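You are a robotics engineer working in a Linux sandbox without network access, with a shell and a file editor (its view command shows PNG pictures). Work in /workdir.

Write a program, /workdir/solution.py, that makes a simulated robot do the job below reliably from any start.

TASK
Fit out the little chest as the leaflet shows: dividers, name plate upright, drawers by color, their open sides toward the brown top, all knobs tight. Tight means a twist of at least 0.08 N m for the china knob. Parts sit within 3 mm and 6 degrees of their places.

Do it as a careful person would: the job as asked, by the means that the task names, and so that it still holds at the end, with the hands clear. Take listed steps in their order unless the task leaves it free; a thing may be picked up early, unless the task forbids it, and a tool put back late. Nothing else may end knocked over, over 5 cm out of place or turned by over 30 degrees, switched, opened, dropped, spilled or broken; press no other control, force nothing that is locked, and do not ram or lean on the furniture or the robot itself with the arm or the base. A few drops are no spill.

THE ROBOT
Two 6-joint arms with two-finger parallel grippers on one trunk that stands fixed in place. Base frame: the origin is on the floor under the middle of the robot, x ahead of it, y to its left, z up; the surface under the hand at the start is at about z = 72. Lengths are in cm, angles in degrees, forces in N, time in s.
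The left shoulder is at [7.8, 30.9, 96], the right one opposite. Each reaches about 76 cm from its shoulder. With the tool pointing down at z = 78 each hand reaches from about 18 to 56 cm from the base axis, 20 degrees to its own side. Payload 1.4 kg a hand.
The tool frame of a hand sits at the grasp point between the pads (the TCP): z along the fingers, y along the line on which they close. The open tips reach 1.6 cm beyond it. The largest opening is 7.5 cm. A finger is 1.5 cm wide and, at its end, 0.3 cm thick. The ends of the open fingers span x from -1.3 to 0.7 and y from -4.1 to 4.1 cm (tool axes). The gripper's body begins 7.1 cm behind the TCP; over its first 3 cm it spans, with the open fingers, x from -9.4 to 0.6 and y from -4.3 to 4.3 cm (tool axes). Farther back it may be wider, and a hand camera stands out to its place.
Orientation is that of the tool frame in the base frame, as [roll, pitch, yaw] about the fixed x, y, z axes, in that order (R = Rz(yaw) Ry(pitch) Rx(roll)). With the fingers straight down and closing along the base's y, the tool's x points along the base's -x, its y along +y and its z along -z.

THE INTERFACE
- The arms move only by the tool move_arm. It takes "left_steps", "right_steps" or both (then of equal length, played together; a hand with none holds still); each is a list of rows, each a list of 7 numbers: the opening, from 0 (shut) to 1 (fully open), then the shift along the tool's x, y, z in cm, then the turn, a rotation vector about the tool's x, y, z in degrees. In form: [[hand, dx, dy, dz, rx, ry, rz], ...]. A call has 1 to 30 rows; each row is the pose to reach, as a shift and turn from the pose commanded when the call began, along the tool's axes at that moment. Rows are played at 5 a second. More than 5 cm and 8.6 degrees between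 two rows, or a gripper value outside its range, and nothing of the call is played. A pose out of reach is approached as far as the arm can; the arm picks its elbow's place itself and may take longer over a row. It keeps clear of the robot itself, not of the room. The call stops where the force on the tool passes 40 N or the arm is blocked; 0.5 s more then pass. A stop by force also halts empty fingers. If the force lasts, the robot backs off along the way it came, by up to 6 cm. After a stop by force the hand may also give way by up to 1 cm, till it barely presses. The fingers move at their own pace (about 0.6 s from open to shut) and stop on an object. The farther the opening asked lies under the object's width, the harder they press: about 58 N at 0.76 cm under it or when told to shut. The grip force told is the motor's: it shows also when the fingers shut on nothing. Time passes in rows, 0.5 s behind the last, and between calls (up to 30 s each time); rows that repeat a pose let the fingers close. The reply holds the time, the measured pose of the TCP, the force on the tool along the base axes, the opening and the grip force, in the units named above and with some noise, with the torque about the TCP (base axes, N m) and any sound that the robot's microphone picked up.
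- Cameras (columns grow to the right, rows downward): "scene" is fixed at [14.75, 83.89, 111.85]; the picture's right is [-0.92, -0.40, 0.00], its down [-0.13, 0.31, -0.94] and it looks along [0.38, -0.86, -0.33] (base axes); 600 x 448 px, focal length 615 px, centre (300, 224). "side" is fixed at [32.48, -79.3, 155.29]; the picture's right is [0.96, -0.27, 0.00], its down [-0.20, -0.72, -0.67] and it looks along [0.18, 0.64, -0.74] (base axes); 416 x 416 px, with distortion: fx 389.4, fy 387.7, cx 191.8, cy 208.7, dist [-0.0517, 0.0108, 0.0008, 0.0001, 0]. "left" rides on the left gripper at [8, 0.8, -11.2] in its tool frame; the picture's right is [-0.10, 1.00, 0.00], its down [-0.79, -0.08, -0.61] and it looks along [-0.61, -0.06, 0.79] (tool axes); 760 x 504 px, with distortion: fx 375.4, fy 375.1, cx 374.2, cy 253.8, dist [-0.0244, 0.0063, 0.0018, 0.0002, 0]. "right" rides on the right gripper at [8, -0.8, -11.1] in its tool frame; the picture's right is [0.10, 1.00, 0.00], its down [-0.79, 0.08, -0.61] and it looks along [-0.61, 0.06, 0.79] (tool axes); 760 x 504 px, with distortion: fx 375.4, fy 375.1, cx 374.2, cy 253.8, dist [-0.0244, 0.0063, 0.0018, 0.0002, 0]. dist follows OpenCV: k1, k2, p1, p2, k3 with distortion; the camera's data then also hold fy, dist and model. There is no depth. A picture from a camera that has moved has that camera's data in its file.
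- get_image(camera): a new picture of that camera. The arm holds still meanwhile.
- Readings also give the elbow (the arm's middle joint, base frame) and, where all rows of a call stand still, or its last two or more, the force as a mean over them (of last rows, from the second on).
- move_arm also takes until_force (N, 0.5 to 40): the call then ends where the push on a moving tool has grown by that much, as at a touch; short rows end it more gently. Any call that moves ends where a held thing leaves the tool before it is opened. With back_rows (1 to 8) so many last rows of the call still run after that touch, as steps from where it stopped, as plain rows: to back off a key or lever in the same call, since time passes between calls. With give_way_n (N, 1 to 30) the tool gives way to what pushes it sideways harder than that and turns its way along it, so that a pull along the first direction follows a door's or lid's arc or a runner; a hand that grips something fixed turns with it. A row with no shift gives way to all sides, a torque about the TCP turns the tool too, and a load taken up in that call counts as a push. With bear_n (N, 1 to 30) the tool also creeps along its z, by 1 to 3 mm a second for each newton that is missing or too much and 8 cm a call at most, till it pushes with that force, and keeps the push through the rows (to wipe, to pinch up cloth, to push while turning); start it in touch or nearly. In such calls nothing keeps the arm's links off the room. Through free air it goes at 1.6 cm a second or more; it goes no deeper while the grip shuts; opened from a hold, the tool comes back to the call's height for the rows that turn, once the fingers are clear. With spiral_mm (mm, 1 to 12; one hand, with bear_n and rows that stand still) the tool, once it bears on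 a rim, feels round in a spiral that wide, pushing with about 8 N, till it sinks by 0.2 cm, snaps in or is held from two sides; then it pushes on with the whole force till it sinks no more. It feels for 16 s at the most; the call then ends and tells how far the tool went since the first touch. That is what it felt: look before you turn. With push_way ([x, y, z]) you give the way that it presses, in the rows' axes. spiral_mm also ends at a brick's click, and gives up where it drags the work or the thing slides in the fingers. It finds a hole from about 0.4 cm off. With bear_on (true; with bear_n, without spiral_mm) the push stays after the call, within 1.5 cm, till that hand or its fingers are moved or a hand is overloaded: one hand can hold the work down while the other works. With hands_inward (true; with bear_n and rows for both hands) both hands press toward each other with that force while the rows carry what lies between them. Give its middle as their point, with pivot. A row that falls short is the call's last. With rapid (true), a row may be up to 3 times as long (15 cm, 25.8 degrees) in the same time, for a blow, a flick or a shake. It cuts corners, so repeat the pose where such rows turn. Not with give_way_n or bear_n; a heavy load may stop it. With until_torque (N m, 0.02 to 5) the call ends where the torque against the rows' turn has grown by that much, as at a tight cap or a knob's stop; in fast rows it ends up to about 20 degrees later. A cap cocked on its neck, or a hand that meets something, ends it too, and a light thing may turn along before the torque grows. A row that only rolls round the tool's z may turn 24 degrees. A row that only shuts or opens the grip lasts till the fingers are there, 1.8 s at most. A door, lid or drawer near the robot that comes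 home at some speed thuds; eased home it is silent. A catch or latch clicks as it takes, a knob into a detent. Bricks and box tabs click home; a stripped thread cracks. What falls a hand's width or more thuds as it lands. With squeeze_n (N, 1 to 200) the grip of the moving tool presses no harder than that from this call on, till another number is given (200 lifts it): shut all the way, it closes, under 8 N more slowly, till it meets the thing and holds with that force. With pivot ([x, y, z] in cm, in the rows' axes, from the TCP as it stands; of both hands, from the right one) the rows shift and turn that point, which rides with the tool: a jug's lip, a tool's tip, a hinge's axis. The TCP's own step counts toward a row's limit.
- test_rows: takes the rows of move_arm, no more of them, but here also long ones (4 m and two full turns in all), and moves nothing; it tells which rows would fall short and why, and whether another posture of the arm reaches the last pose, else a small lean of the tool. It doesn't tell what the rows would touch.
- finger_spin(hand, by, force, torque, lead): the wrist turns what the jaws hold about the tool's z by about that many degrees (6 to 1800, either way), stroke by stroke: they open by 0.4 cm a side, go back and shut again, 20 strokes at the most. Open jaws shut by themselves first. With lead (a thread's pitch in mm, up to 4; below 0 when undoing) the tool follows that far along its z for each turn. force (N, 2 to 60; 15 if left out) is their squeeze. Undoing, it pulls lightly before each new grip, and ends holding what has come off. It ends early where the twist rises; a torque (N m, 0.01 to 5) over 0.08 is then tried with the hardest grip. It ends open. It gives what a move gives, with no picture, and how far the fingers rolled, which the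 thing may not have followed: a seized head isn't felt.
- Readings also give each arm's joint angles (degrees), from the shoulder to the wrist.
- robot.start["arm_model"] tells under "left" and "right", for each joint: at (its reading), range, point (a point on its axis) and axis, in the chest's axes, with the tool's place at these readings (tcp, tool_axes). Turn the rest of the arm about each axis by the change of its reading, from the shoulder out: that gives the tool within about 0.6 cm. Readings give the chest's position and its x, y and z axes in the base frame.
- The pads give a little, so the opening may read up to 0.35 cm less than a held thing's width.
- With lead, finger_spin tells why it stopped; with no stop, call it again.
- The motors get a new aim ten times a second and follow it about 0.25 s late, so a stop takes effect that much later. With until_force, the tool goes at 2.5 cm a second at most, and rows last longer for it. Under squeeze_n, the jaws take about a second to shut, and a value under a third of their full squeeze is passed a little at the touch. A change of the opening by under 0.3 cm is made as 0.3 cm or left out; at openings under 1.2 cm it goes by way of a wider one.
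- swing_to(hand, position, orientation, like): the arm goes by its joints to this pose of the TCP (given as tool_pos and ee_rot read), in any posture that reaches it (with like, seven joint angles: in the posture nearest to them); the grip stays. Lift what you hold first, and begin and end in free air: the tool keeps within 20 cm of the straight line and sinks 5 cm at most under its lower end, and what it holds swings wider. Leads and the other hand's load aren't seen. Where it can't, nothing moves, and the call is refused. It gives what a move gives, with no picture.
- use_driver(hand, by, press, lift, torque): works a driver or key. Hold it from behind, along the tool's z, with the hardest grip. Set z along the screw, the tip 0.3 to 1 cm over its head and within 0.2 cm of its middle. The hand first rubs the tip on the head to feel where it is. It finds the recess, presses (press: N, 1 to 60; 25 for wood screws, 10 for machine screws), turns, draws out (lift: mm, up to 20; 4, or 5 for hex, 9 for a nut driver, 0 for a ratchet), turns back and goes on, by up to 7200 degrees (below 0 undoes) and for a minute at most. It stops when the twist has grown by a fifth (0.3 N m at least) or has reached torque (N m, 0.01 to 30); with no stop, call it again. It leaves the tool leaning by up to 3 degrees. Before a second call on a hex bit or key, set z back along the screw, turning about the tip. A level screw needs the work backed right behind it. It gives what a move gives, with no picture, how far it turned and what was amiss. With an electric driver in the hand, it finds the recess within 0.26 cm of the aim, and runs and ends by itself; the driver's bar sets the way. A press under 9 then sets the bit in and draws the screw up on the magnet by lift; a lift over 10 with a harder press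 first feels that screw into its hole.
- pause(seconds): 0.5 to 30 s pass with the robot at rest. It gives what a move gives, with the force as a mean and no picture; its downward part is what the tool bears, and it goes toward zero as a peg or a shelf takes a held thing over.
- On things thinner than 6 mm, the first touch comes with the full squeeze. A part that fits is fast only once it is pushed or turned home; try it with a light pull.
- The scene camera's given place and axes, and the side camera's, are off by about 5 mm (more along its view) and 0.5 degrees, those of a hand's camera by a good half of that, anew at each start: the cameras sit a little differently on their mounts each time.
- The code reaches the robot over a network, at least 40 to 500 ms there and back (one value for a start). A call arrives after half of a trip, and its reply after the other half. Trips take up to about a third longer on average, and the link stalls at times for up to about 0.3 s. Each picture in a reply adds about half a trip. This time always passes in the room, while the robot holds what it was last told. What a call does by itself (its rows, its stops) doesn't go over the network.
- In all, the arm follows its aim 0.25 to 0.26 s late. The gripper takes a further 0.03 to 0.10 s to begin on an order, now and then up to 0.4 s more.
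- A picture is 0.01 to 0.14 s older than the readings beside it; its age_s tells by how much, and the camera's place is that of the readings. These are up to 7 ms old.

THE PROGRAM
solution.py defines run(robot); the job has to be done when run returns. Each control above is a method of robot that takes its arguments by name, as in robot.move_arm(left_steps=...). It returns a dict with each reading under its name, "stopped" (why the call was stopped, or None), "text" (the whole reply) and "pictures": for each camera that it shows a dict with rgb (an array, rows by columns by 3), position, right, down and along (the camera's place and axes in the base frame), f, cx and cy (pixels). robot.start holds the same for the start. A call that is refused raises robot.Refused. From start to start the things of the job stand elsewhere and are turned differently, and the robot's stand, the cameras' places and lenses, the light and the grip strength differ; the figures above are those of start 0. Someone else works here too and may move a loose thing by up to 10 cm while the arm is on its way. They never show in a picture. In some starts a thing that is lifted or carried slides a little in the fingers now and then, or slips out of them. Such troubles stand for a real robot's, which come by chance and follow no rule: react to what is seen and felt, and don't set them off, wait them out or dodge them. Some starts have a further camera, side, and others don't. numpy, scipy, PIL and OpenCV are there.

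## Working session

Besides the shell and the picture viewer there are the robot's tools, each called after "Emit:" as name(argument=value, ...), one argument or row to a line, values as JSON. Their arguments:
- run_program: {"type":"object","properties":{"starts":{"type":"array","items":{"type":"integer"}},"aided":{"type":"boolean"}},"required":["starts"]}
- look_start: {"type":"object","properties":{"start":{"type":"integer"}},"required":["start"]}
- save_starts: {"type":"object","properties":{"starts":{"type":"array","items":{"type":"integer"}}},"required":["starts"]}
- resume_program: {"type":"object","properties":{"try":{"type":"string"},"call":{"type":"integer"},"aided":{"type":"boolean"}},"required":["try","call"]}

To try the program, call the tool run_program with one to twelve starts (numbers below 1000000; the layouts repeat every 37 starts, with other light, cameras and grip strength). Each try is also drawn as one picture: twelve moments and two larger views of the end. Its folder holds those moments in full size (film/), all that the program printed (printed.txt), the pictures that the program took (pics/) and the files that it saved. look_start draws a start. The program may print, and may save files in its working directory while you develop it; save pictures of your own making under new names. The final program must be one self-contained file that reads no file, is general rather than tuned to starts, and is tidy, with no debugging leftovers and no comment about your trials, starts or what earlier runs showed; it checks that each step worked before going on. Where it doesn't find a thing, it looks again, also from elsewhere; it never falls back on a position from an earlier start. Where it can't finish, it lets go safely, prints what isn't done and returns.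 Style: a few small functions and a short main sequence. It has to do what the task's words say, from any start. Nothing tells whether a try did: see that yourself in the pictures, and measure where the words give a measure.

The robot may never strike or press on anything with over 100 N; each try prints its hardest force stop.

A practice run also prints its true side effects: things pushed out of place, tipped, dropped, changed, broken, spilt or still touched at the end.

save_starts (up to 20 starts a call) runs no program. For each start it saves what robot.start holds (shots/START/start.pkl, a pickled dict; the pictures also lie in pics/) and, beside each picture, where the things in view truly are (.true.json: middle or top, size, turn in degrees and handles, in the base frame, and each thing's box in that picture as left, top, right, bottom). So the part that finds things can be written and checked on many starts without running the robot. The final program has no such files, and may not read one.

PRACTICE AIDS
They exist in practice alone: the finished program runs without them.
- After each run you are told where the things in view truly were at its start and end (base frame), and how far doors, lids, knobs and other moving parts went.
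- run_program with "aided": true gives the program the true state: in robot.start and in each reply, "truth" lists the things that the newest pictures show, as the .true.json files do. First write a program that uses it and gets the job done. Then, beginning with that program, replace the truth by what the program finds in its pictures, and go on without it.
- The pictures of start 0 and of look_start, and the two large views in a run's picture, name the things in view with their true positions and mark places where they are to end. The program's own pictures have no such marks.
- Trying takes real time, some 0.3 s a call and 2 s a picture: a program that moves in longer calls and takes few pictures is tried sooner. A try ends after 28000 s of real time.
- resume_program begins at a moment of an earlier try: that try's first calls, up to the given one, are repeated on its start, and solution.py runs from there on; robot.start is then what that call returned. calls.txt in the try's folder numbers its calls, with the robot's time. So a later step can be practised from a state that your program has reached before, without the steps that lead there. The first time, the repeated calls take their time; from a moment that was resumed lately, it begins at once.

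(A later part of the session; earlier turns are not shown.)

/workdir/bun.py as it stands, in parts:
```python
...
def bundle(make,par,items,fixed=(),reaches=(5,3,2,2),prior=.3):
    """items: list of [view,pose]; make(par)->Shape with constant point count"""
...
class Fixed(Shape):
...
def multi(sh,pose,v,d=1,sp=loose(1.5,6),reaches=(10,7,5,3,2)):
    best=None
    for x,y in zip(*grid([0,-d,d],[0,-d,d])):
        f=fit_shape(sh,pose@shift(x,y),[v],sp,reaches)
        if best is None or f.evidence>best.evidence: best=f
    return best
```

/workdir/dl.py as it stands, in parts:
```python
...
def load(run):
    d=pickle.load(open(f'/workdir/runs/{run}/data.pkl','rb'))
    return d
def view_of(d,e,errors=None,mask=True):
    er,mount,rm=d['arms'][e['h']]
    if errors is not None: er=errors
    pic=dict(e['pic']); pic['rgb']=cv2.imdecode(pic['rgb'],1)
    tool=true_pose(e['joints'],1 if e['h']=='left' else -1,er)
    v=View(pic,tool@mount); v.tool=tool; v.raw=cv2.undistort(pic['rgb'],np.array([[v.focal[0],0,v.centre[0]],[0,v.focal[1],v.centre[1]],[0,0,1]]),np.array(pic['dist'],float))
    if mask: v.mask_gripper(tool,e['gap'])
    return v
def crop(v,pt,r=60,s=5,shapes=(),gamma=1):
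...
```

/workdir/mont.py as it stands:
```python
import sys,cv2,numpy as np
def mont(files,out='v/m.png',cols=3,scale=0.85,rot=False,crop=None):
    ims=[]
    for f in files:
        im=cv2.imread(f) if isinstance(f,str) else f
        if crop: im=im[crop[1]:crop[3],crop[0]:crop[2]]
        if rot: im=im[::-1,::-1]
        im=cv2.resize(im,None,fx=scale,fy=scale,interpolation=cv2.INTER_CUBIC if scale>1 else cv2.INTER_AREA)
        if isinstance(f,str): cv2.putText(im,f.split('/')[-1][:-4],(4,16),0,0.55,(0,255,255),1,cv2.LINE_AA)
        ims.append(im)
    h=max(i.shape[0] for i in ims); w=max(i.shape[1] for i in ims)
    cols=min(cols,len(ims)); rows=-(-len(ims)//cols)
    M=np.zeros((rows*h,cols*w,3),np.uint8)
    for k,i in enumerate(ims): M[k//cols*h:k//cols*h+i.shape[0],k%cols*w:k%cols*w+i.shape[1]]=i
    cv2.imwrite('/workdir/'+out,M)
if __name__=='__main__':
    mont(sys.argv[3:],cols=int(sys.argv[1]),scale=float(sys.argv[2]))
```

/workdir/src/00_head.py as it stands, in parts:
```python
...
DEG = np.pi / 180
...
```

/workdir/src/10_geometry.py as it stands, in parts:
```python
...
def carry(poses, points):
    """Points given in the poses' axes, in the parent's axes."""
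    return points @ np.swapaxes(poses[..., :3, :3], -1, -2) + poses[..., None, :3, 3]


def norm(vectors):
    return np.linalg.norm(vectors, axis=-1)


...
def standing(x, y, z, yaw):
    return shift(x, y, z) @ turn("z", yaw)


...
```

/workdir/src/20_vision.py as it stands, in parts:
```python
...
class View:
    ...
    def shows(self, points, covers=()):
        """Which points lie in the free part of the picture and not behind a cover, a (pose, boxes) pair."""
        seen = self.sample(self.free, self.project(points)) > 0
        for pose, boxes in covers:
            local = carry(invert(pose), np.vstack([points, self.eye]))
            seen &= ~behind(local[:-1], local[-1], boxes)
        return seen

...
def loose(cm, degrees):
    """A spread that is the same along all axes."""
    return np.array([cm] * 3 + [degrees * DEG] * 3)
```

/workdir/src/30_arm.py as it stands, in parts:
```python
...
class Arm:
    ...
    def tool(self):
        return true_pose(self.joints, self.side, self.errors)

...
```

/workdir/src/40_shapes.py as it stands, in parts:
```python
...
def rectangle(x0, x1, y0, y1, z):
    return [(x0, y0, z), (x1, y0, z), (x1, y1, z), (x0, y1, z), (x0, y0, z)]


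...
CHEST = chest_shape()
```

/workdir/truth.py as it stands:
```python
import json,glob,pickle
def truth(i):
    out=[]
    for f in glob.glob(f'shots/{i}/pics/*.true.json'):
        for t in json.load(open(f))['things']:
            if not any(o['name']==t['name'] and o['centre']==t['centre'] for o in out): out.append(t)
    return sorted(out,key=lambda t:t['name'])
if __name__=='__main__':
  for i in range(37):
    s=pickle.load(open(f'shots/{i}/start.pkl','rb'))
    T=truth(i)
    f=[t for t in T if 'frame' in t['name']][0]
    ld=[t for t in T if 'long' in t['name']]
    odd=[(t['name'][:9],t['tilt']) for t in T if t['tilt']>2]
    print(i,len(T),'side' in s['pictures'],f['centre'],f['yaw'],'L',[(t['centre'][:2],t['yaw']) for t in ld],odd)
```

View /workdir/v/m.png

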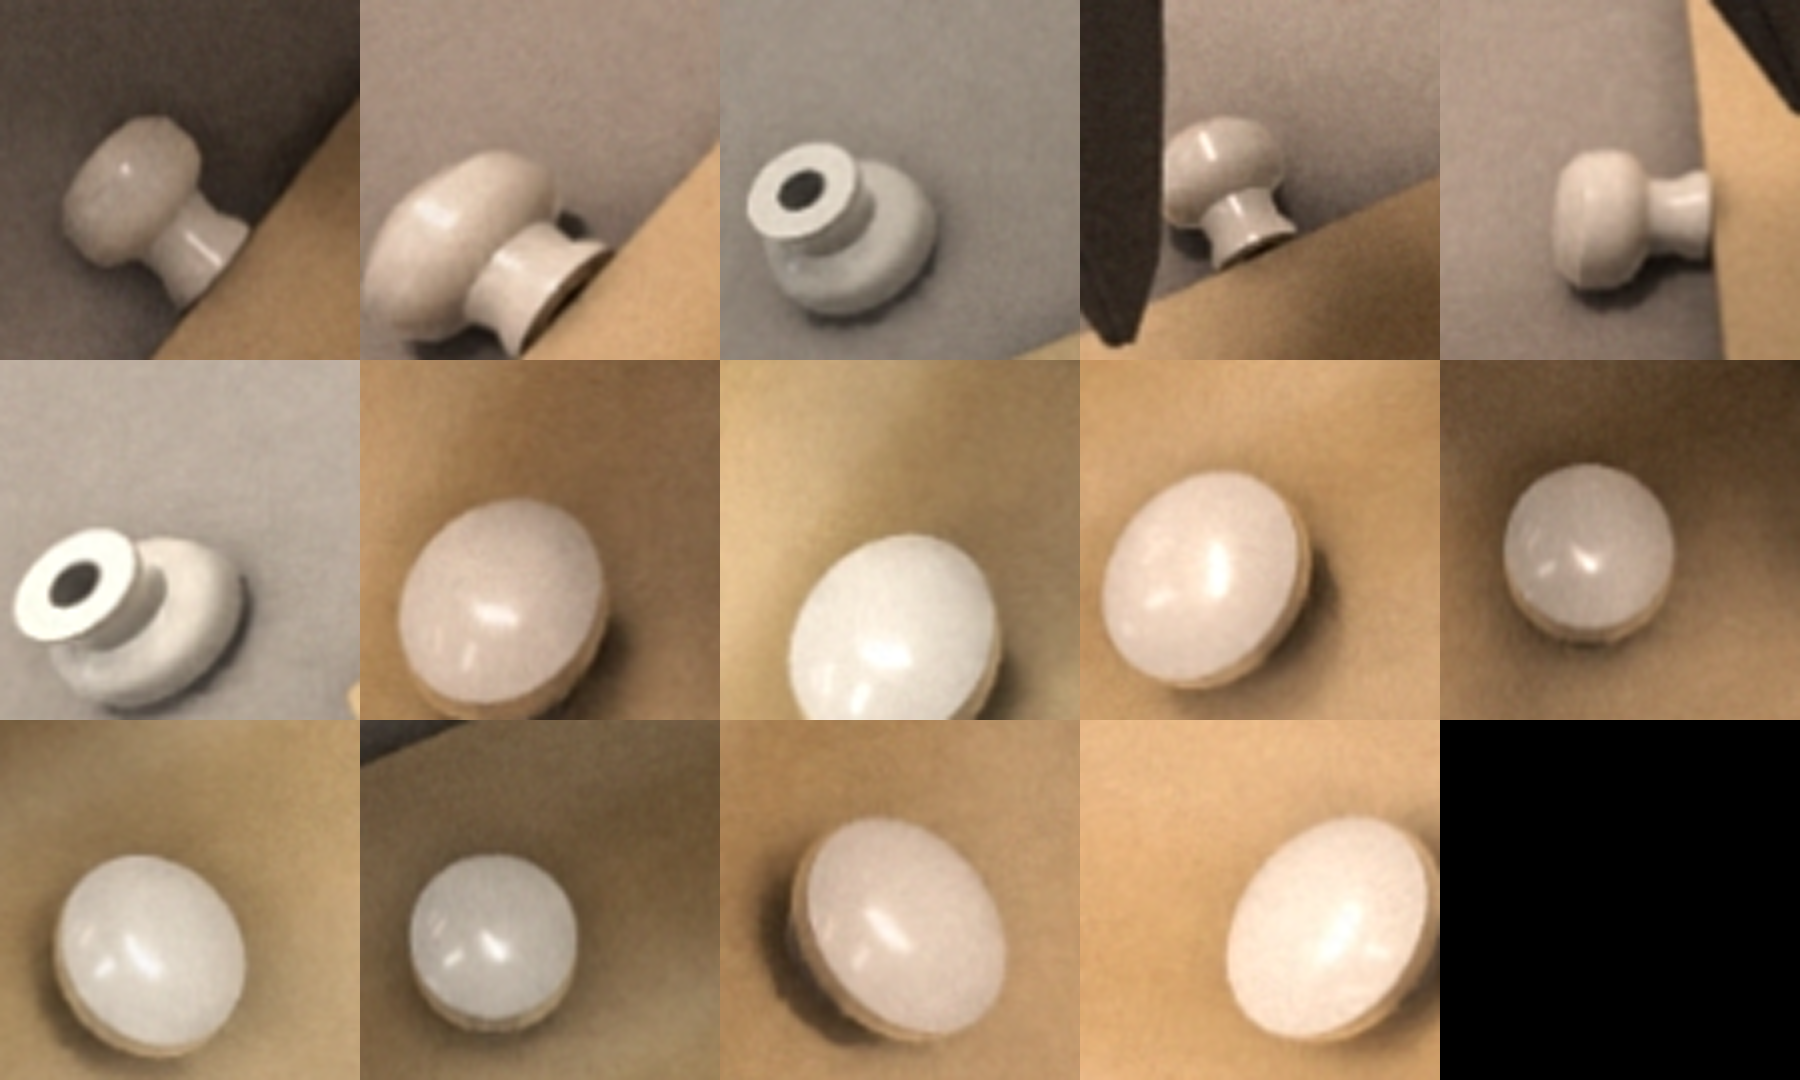

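```bash
cd /workdir && python3 -c "
from dl import *
from mont import mont
ims=[];im2=[]
for r in ('008_start4','008_start12'):
    d=load(r)
    for i,e in enumerate(d['log']):
            v=view_of(d,e)
            for t in d['truth']:
                c=np.array(t['centre'])
                if 'plate' in t['name'] and v.shows(c[None])[0] and (norm(c-v.eye)<45): ims.append((norm(c-v.eye),crop(v,c,60,4,gamma=.8)))
            c=carry(d['chest'],np.array([[0,6.7,5.2]]))[0]
            if v.shows(c[None])[0] and norm(c-v.eye)<26: im2.append((norm(c-v.eye),crop(v,c,60,4)))
print(len(ims),len(im2))
ims.sort(key=lambda a:a[0]);im2.sort(key=lambda a:a[0])
mont([i[1] for i in ims[:4]+im2[:8]],cols=4,scale=1)
"
```

```text
4 8
```

View /workdir/v/m.png

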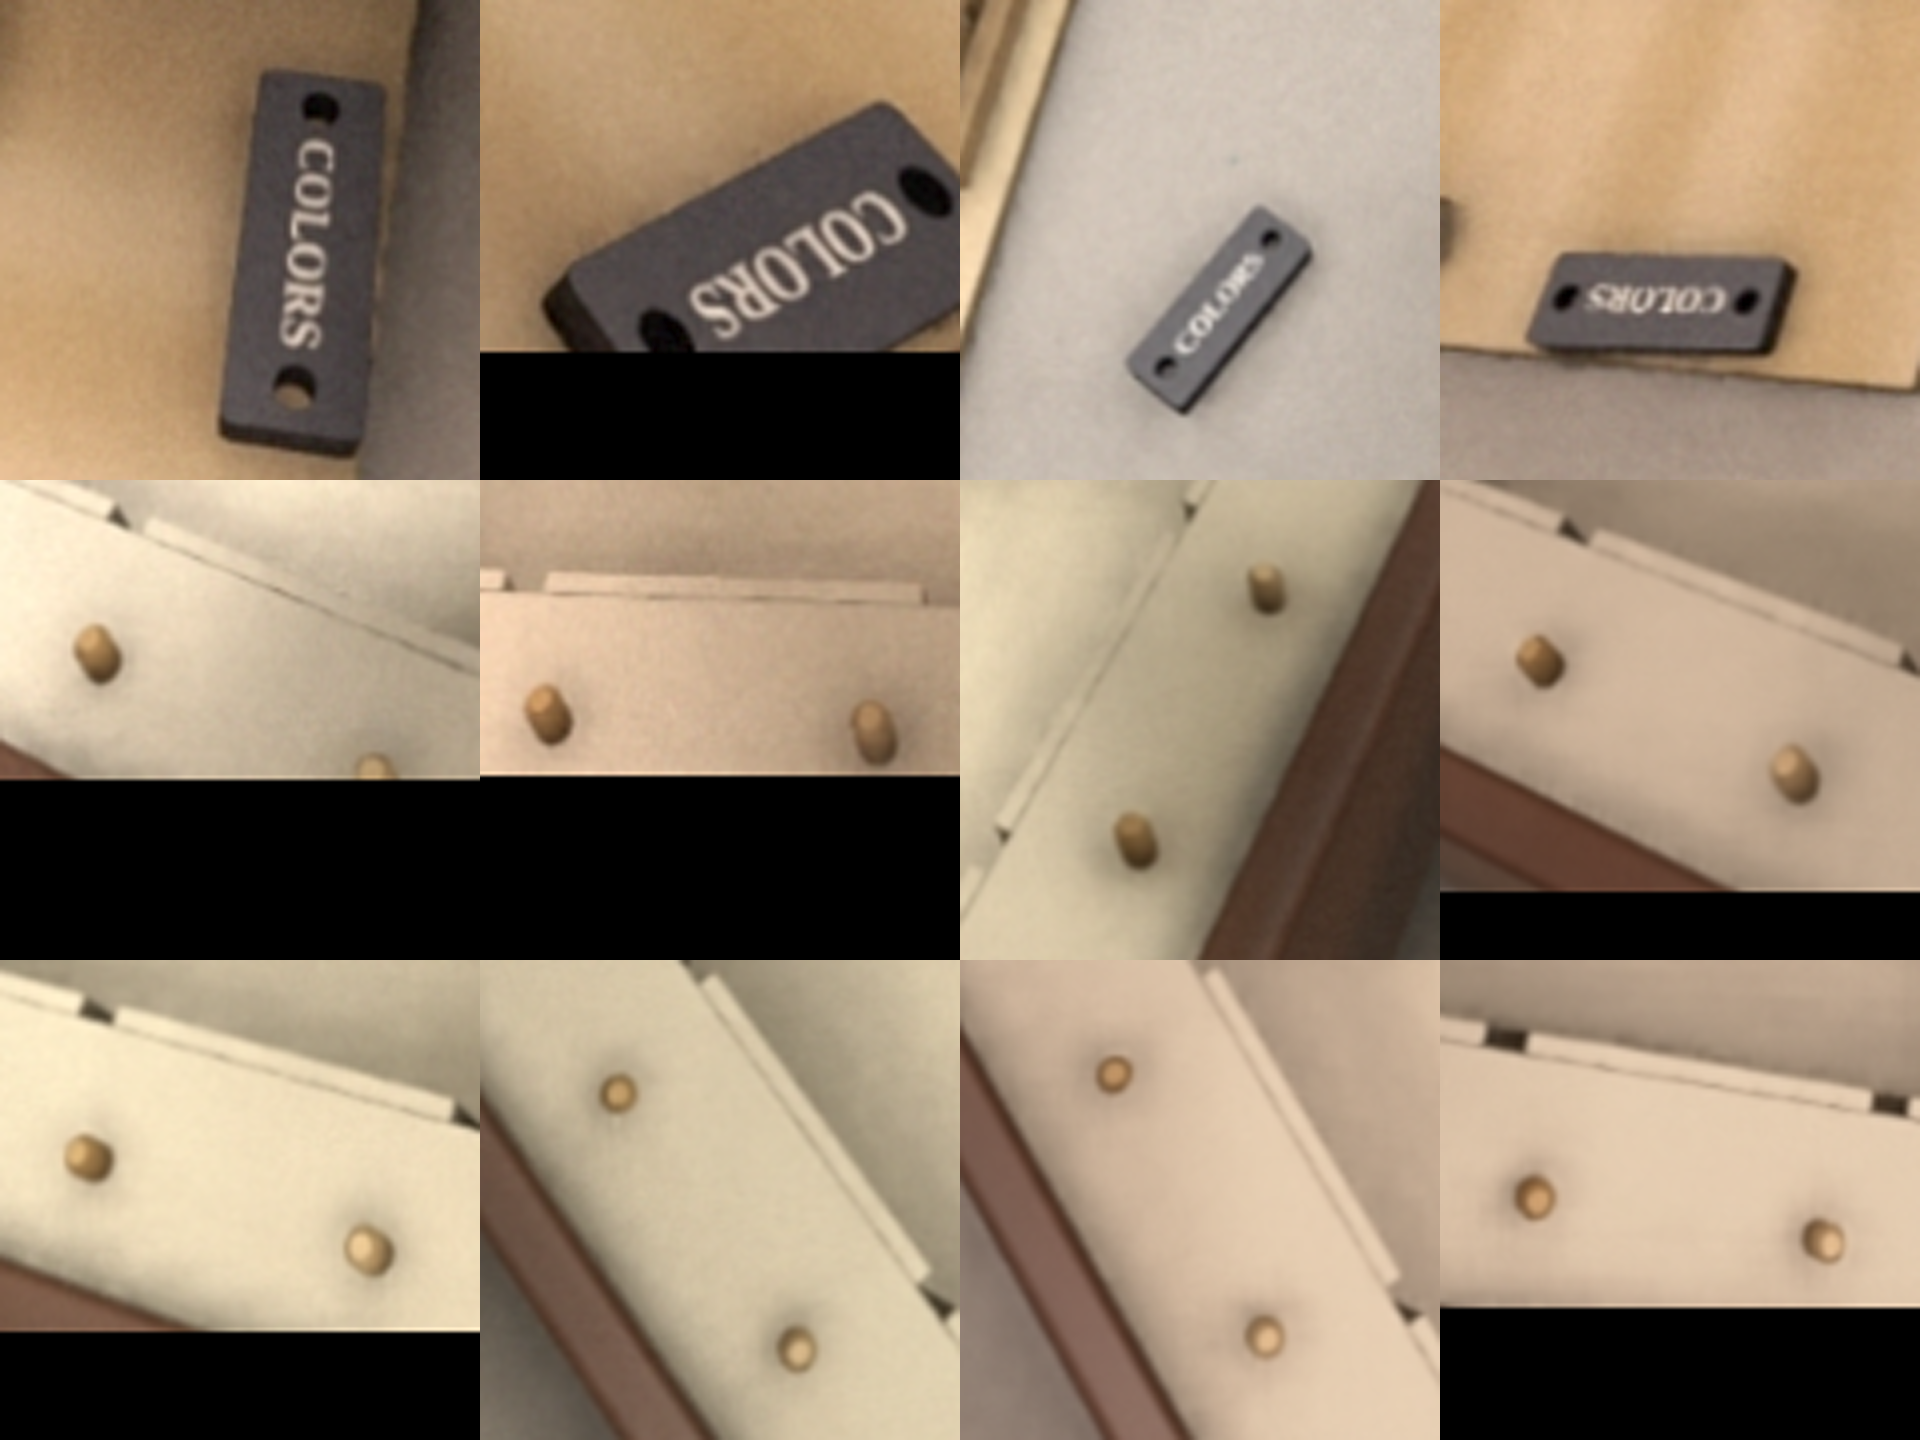

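```bash
cd /workdir && cat > g_pins.py <<'E'
from bun import *
from mont import mont
def circ(x,y,z,r,n=12): return [(x+r*np.cos(a),y+r*np.sin(a),z) for a in np.linspace(0,2*np.pi,n+1)]
def make(p):
    L=[circ(s*p['px'],p['py'],z,r/np.cos(np.pi/12)) for s in (-1,1) for z,r in ((5.2,p['r']),(p['zt'],p['rt']))]
    B=[[(s*p['px']-.17,p['py']-.17,5.2),(s*p['px']+.17,p['py']+.17,5.65)] for s in (-1,1)]
    s=Fixed(L,B,1)
    s.points=np.vstack([s.points,CHEST.points]); s.tangents=np.vstack([s.tangents,CHEST.tangents]); s.boxes=np.vstack([s.boxes,CHEST.boxes]); return s
par=dict(px=2.1,py=6.75,r=.25,zt=5.9,rt=.15)
items=[]
for r in ('008_start4','008_start12'):
    d=load(r)
    for i,e in enumerate(d['log']):
        if 'local' in e:
            v=view_of(d,e); p=v.tool@e['local']
            if v.shows(carry(p,np.array([[2,6.7,5.2],[-2,6.7,5.2]]))).any(): items.append([v,p])
par,qs=bundle(make,par,items,reaches=(3,2,2,1.5))
ims=[crop(v,carry(p,np.array([[0,6.7,5.2]]))[0],50,5,[(make(par),p)]) for v,p in sorted(items,key=lambda i:norm(i[0].eye-i[1][:3,3]))]
mont(ims[:12],cols=4,scale=1)
E
python3 g_pins.py
cat > g_div.py <<'E'
from bun import *
from mont import mont
def make_l(p):
    X,H=8.85,p['H']; t=p['t']; n=p['nw']; c=p['nx']; nz=p['nz']
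    prof=[(-X,0),(-X,H),(-c-n,H),(-c-n,nz),(-c+n,nz),(-c+n,H),(c-n,H),(c-n,nz),(c+n,nz),(c+n,H),(X,H),(X,0)]
    L=[[(x,s*t,z) for x,z in prof] for s in (-1,1)]
    B=[[(-X,-t,0),(X,t,nz)],[(-X,-t,0),(-c-n,t,H)],[(-c+n,-t,0),(c-n,t,H)],[(c+n,-t,0),(X,t,H)]]
    for s in (-1,1):
        L+=[rectangle(-p['rx'],p['rx'],s*p['r0'],s*p['r1'],p['rz']),[(-p['rx'],s*p['r1'],0),(p['rx'],s*p['r1'],0)]]
        B+=[[(-p['rx'],s*p['r0'],0),(p['rx'],s*p['r1'],p['rz'])]]
    return Fixed(L,B,8)
def make_s(p):
    X,H=5.1,p['H']; t=p['t']; n=p['nw']; nz=p['nz']
    prof=[(-X,0),(-X,H),(X,H),(X,0)]
    L=[[(x,s*t,z) for x,z in prof] for s in (-1,1)]+[[(x,s*t,z) for x,z in [(-n,1.4),(-n,nz),(n,nz),(n,1.4)]] for s in (-1,1)]
    B=[[(-X,-t,0),(X,t,H)]]
    for s in (-1,1):
        L+=[rectangle(-p['rx'],p['rx'],s*p['r0'],s*p['r1'],p['rz']),[(-p['rx'],s*p['r1'],0),(p['rx'],s*p['r1'],0)]]
        B+=[[(-p['rx'],s*p['r0'],0),(p['rx'],s*p['r1'],p['rz'])]]
    return Fixed(L,B,8)
ims=[]
for name,make,par in (('long',make_l,dict(H=4.4,t=.25,nw=.31,nx=2.95,nz=2.2,rx=7.1,r0=.32,r1=1.1,rz=1.3)),('short',make_s,dict(H=4.4,t=.25,nw=.31,nz=2.2,rx=4.1,r0=.32,r1=1.1,rz=1.3))):
  items=[]
  for r in ('008_start4','008_start12'):
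    d=load(r)
    for i,e in enumerate(d['log']):
        v=view_of(d,e)
        for t in d['truth']:
            c=np.array(t['centre'])
            if name in t['name'] and v.shows(c+np.array([[3,3,0],[-3,3,0],[3,-3,0],[-3,-3,0],[0,0,3]])).all() and norm(c-v.eye)<38:
                f=multi(make(par),standing(*c[:2],t['foot_top_z'][0],t['yaw']*DEG),v,.5,loose(.7,2))
                if f.quality>.5: items.append([v,f.pose,t])
  print(len(items))
  par,qs=bundle(make,par,items)
  ims+=[crop(v,carry(p,np.array([[0,0,2]]))[0],160 if name=='long' else 80,2 if name=='long' else 4,[(make(par),p)]) for v,p,t in sorted(items,key=lambda i:norm(i[0].eye-i[1][:3,3]))][:3]
mont(ims,out='v/m2.png',cols=3,scale=1)
E
python3 g_div.py
```

```text
{'px': 2.1, 'py': 6.794, 'r': 0.234, 'zt': 5.893, 'rt': 0.161} 0.89
{'px': 2.099, 'py': 6.814, 'r': 0.232, 'zt': 5.914, 'rt': 0.161} 0.905
{'px': 2.098, 'py': 6.829, 'r': 0.233, 'zt': 5.935, 'rt': 0.158} 0.908
{'px': 2.099, 'py': 6.838, 'r': 0.234, 'zt': 5.945, 'rt': 0.154} 0.908
sd {'px': np.float64(0.005), 'py': np.float64(0.005), 'r': np.float64(0.005), 'zt': np.float64(0.014), 'rt': np.float64(0.005)}
3
{'H': 4.483, 't': 0.238, 'nw': 0.301, 'nx': 2.94, 'nz': 2.121, 'rx': 7.06, 'r0': 0.353, 'r1': 1.125, 'rz': 1.356} 0.745
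{'H': 4.482, 't': 0.24, 'nw': 0.304, 'nx': 2.933, 'nz': 2.092, 'rx': 7.046, 'r0': 0.361, 'r1': 1.132, 'rz': 1.363} 0.838
{'H': 4.449, 't': 0.242, 'nw': 0.307, 'nx': 2.936, 'nz': 2.067, 'rx': 7.053, 'r0': 0.362, 'r1': 1.137, 'rz': 1.35} 0.843
{'H': 4.442, 't': 0.242, 'nw': 0.309, 'nx': 2.938, 'nz': 2.067, 'rx': 7.064, 'r0': 0.354, 'r1': 1.13, 'rz': 1.343} 0.838
sd {'H': np.float64(0.111), 't': np.float64(0.007), 'nw': np.float64(0.006), 'nx': np.float64(0.017), 'nz': np.float64(0.071), 'rx': np.float64(0.057), 'r0': np.float64(0.038), 'r1': np.float64(0.033), 'rz': np.float64(0.052)}
2
{'H': 4.185, 't': 0.26, 'nw': 0.315, 'nz': 2.056, 'rx': 4.214, 'r0': 0.392, 'r1': 1.175, 'rz': 1.276} 0.675
{'H': 4.23, 't': 0.256, 'nw': 0.322, 'nz': 2.072, 'rx': 4.26, 'r0': 0.442, 'r1': 1.227, 'rz': 1.32} 0.762
{'H': 4.269, 't': 0.253, 'nw': 0.321, 'nz': 2.101, 'rx': 4.254, 'r0': 0.458, 'r1': 1.246, 'rz': 1.337} 0.779
{'H': 4.273, 't': 0.25, 'nw': 0.32, 'nz': 2.1, 'rx': 4.238, 'r0': 0.465, 'r1': 1.252, 'rz': 1.345} 0.768
sd {'H': np.float64(0.149), 't': np.float64(0.014), 'nw': np.float64(0.03), 'nz': np.float64(0.104), 'rx': np.float64(0.043), 'r0': np.float64(0.029), 'r1': np.float64(0.034), 'rz': np.float64(0.077)}
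```

View /workdir/v/m.png

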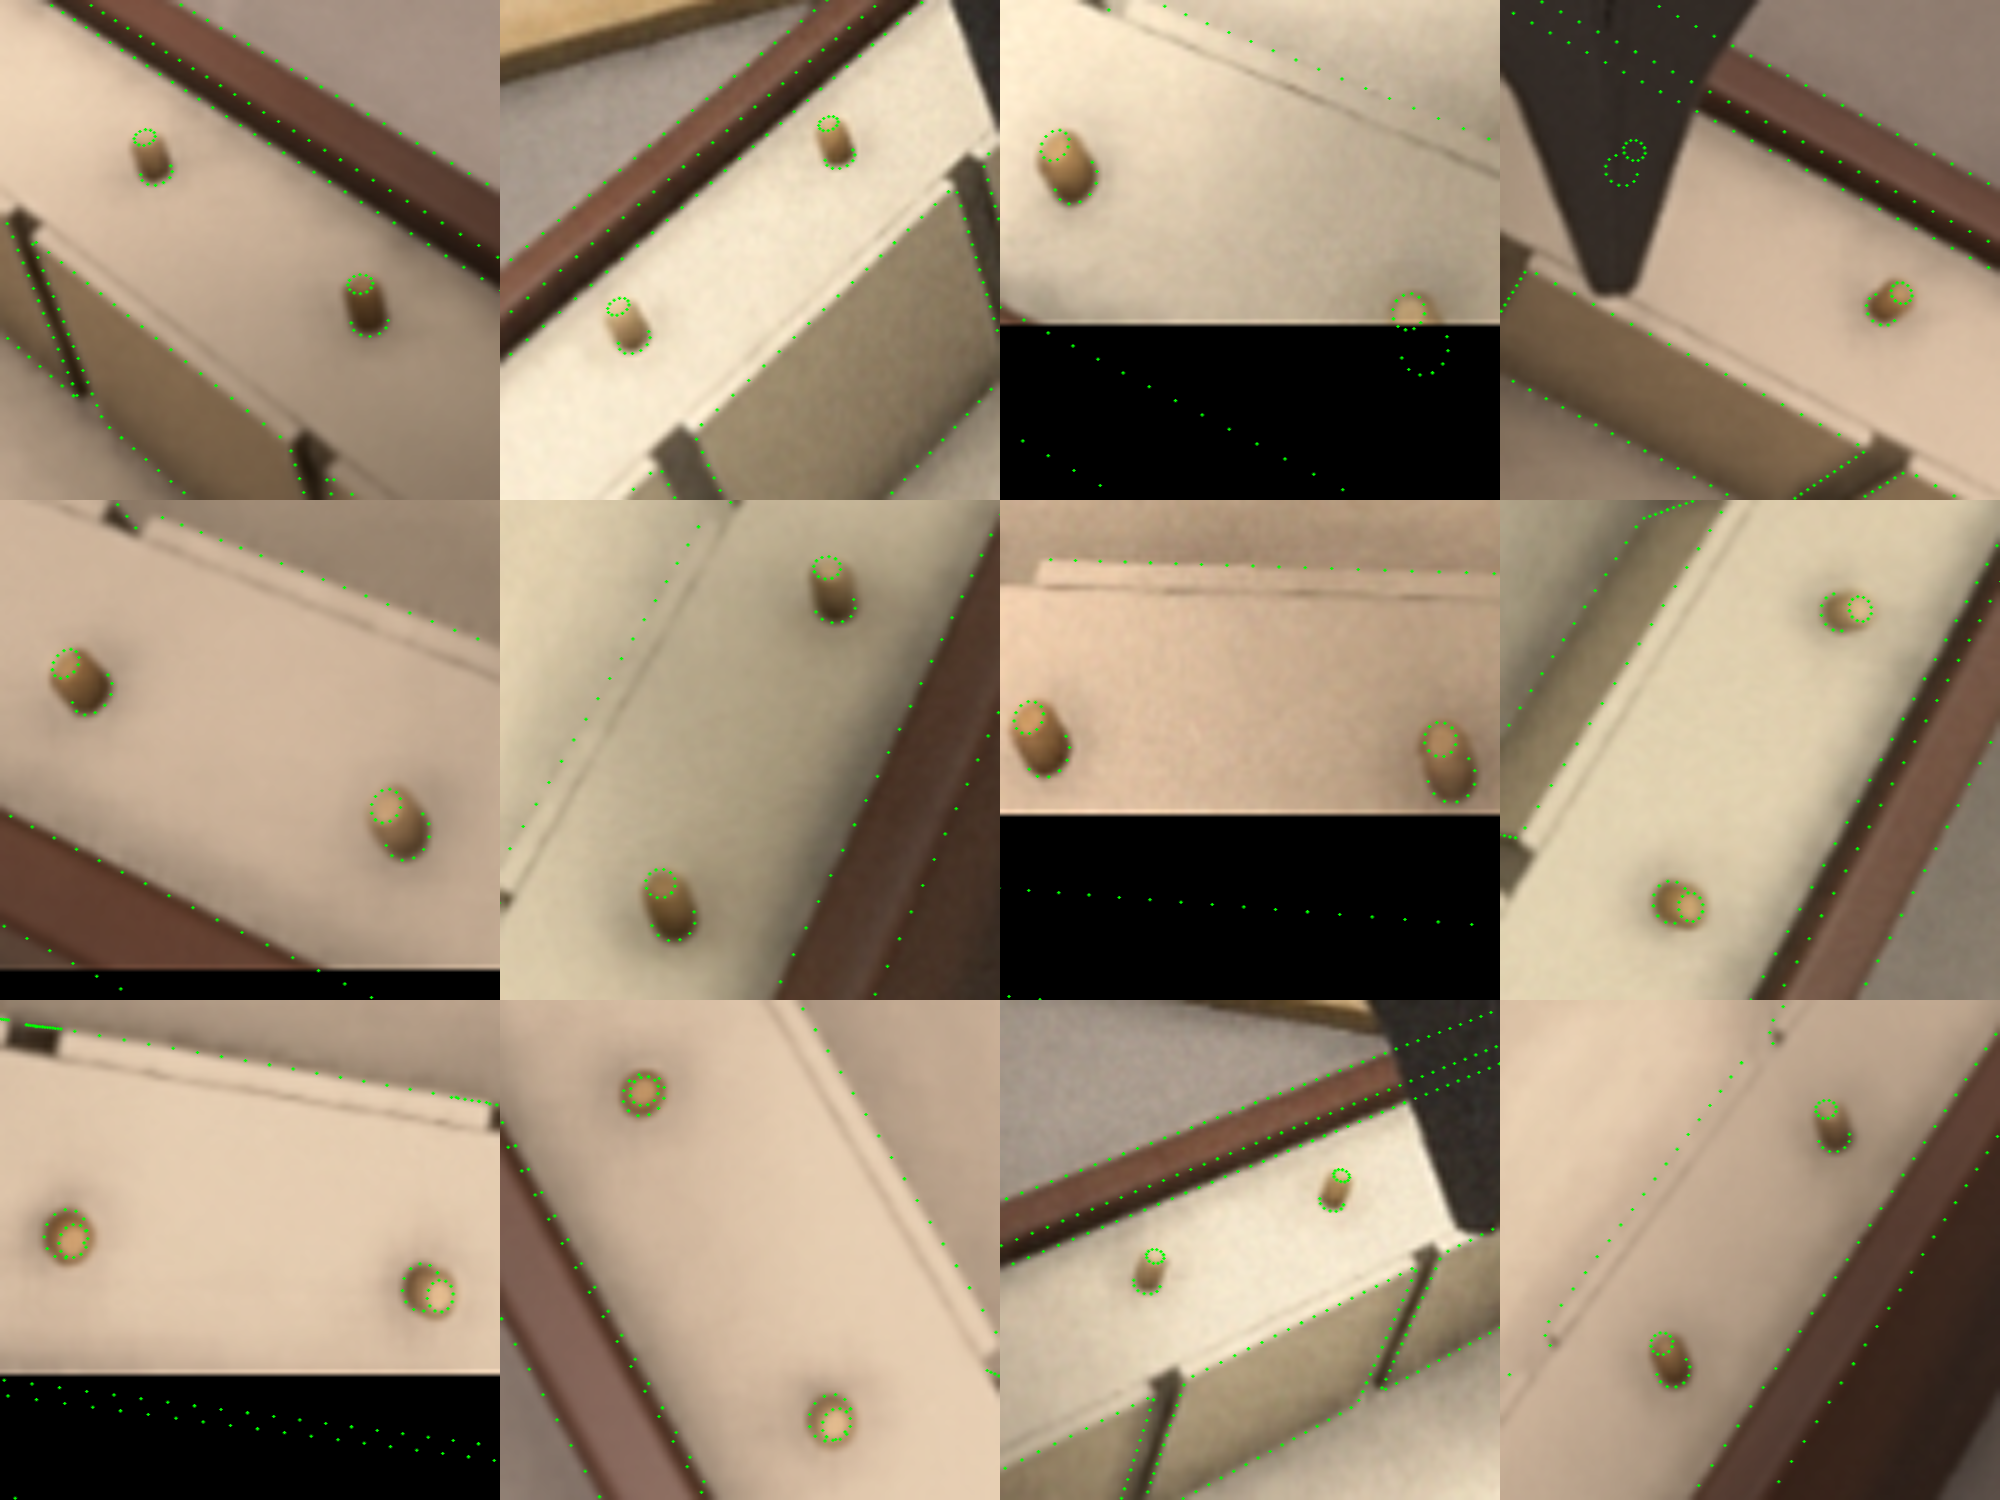

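View /workdir/v/m2.png

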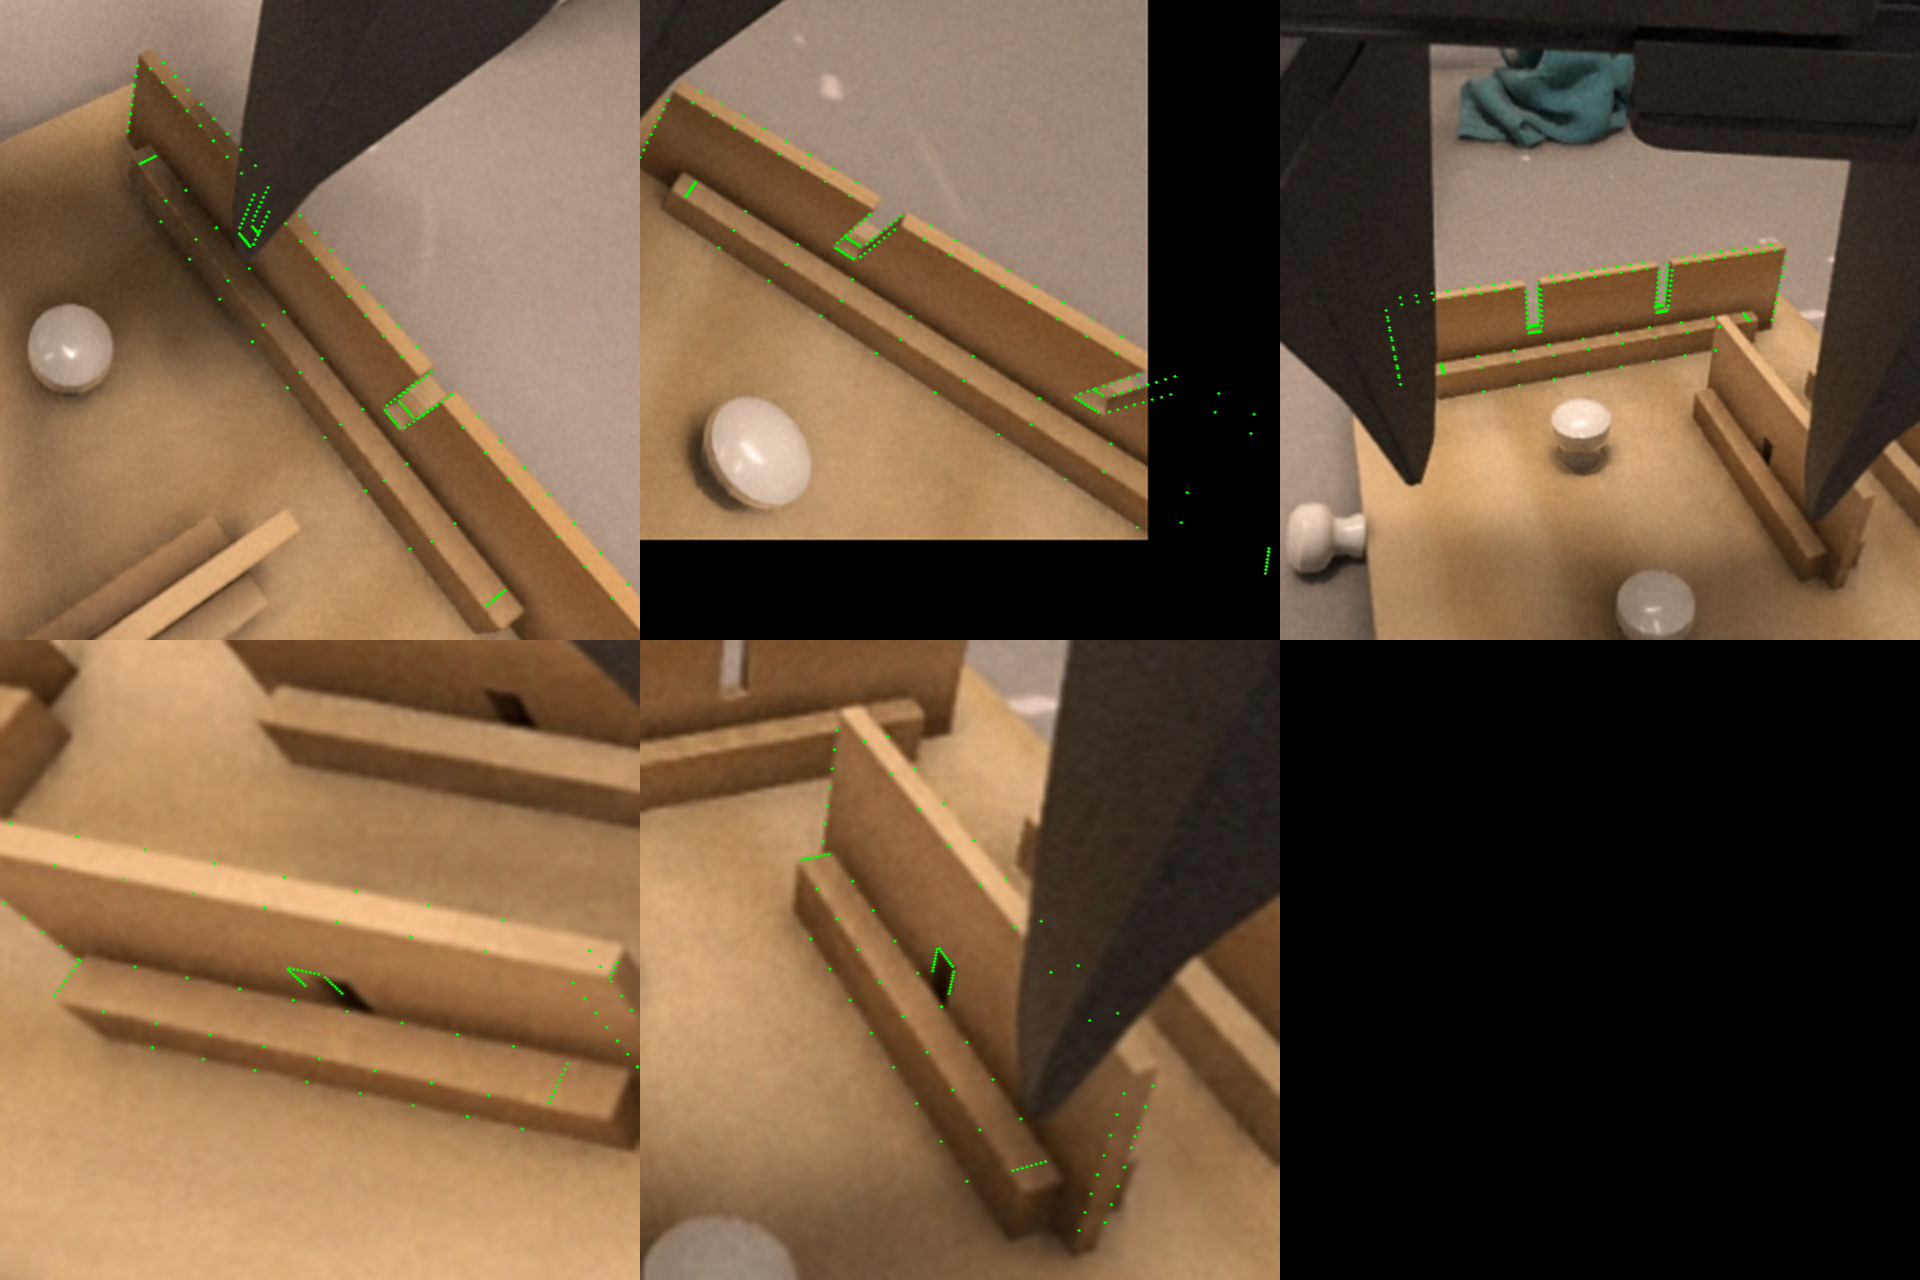

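```bash
cd /workdir && python3 - <<'E'
from truth import truth
import numpy as np
K=[];D=[];P=[];C=[]
for i in range(37):
    T=truth(i)
    f=[t for t in T if 'frame' in t['name']][0]
    ld=[t for t in T if 'long' in t['name']][0]
    a=np.radians(ld['yaw']+90); R=np.array([[np.cos(a),np.sin(a)],[-np.sin(a),np.cos(a)]])
    rel=lambda t:R@(np.array(t['centre'][:2])-ld['centre'][:2])
    K+=[rel(t) for t in T if 'knob' in t['name']]; D+=[rel(t) for t in T if 'drawer' in t['name']]; P+=[rel(t) for t in T if 'plate' in t['name']]; C.append(rel(f))
    far=max(np.hypot(t['centre'][0]-6,t['centre'][1]-30) for t in T if 'drawer' in t['name'])
    kf=max(min(np.hypot(t['centre'][0]-6,t['centre'][1]-s) for s in (30,-30)) for t in T if 'knob' in t['name'] or 'plate' in t['name'])
    print(i,f['centre'][:2],f['yaw'],'L',ld['centre'][:2],ld['yaw'],'far drawer %.0f knob %.0f'%(far,kf),[(t['name'][:4],t['tilt']) for t in T if t['tilt']>2])
for n,A in (('knob',K),('drawer',D),('plate',P),('chest',C)): print(n,np.percentile(np.array(A),[0,5,50,95,100],axis=0).round(0).T.tolist())
E
```

```text
0 [52.5, -4.6] 28.0 L [62.7, -36.5] -90.0 far drawer 59 knob 51 [('gree', 17)]
1 [38.6, 11.4] -90.0 L [52.5, -22.3] -87.0 far drawer 48 knob 47 [('chin', 180), ('name', 11), ('yell', 12)]
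2 [48.9, 4.6] -178.0 L [57.6, -27.0] -88.0 far drawer 53 knob 45 [('pink', 12)]
3 [49.4, 13.2] -174.0 L [62.7, -21.5] -90.0 far drawer 57 knob 54 [('grey', 11)]
4 [43.6, 17.9] 94.0 L [47.7, -16.3] -87.0 far drawer 47 knob 43 [('chin', 74), ('grey', 87), ('yell', 9)]
5 [42.9, 5.0] -7.0 L [52.7, -21.5] -90.0 far drawer 49 knob 42 []
6 [53.6, 4.9] 84.0 L [67.7, -27.4] -92.0 far drawer 64 knob 59 [('name', 17), ('pink', 19)]
7 [39.4, 7.6] 106.0 L [52.7, -21.5] -90.0 far drawer 49 knob 44 [('yell', 13)]
8 [53.4, -0.2] -39.0 L [63.0, -33.0] -88.0 far drawer 59 knob 51 [('gree', 12), ('yell', 14)]
9 [54.7, 9.1] 172.0 L [63.6, -22.0] -86.0 far drawer 57 knob 53 [('pink', 12)]
10 [41.2, 0.9] -96.0 L [57.7, -26.5] -90.0 far drawer 54 knob 48 [('gree', 15)]
11 [30.9, 8.5] -21.0 L [47.7, -21.5] -90.0 far drawer 46 knob 42 [('grey', 18)]
12 [36.2, 15.3] 29.0 L [47.7, -16.5] -90.0 far drawer 52 knob 45 [('chin', 180), ('gree', 14), ('grey', 12), ('yell', 87)]
13 [44.8, 7.0] -175.0 L [57.7, -26.5] -90.0 far drawer 49 knob 46 [('grey', 14)]
14 [47.9, 15.0] -18.0 L [58.2, -17.8] -91.0 far drawer 52 knob 52 [('chin', 180), ('pink', 87)]
15 [47.6, 4.6] 31.0 L [57.7, -26.5] -90.0 far drawer 49 knob 47 [('gree', 13), ('grey', 11)]
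16 [47.1, -4.3] -114.0 L [58.0, -37.7] -90.0 far drawer 60 knob 44 [('gree', 12), ('grey', 15)]
17 [42.9, 7.9] -107.0 L [52.7, -21.5] -90.0 far drawer 45 knob 44 [('pink', 17)]
18 [53.8, 9.2] -88.0 L [64.1, -21.6] -89.0 far drawer 58 knob 55 [('grey', 15), ('yell', 14)]
19 [48.1, 15.4] 60.0 L [57.7, -16.5] -90.0 far drawer 54 knob 50 [('gree', 14)]
20 [51.7, 3.0] -24.0 L [67.7, -26.5] -90.0 far drawer 64 knob 57 [('name', 19)]
21 [54.7, 0.5] -64.0 L [62.7, -31.5] -90.0 far drawer 58 knob 51 [('grey', 11)]
22 [48.2, 14.1] 158.0 L [57.7, -16.5] -90.0 far drawer 56 knob 50 [('pink', 14)]
23 [54.3, 7.3] 10.0 L [62.7, -21.5] -90.0 far drawer 61 knob 53 [('grey', 13)]
24 [44.7, 13.0] 172.0 L [58.1, -20.4] -85.0 far drawer 53 knob 50 [('grey', 13), ('name', 11)]
25 [52.9, 4.9] 99.0 L [62.7, -26.5] -90.0 far drawer 56 knob 51 []
26 [33.4, 7.1] 6.0 L [47.7, -21.5] -90.0 far drawer 39 knob 41 [('chin', 70)]
27 [43.2, 13.6] 177.0 L [57.7, -16.5] -90.0 far drawer 50 knob 53 [('grey', 17), ('pink', 14)]
28 [47.6, 4.3] -80.0 L [57.7, -26.5] -90.0 far drawer 50 knob 48 [('gree', 17), ('grey', 13), ('pink', 87)]
29 [43.6, 2.2] -151.0 L [52.7, -26.5] -90.0 far drawer 51 knob 42 [('gree', 24)]
30 [45.1, 6.3] -12.0 L [52.7, -21.5] -90.0 far drawer 49 knob 44 [('grey', 14), ('name', 10), ('pink', 12)]
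31 [43.0, -0.1] -14.0 L [52.7, -31.5] -90.0 far drawer 49 knob 41 [('pink', 12)]
32 [45.9, 3.1] 172.0 L [57.7, -26.5] -90.0 far drawer 55 knob 47 [('chin', 73), ('gree', 87), ('grey', 13), ('name', 14), ('pink', 10)]
33 [47.8, 5.7] 158.0 L [57.7, -26.5] -90.0 far drawer 51 knob 49 []
34 [44.8, 6.8] 79.0 L [57.7, -21.5] -90.0 far drawer 52 knob 48 [('chin', 180), ('grey', 15)]
35 [55.2, 7.9] 142.0 L [62.8, -23.4] -92.0 far drawer 59 knob 52 [('grey', 13), ('name', 13), ('yell', 87)]
36 [43.5, 9.8] 117.0 L [52.7, -21.5] -90.0 far drawer 49 knob 46 [('yell', 16)]
knob [[-29.0, -27.0, -12.0, -6.0, -6.0], [-1.0, 0.0, 8.0, 19.0, 28.0]]
drawer [[-32.0, -27.0, -11.0, 2.0, 8.0], [44.0, 47.0, 61.0, 74.0, 79.0]]
plate [[-30.0, -29.0, -22.0, -15.0, -11.0], [-20.0, -19.0, -10.0, -2.0, 6.0]]
chest [[-17.0, -16.0, -10.0, -7.0, -2.0], [26.0, 28.0, 31.0, 34.0, 35.0]]
```

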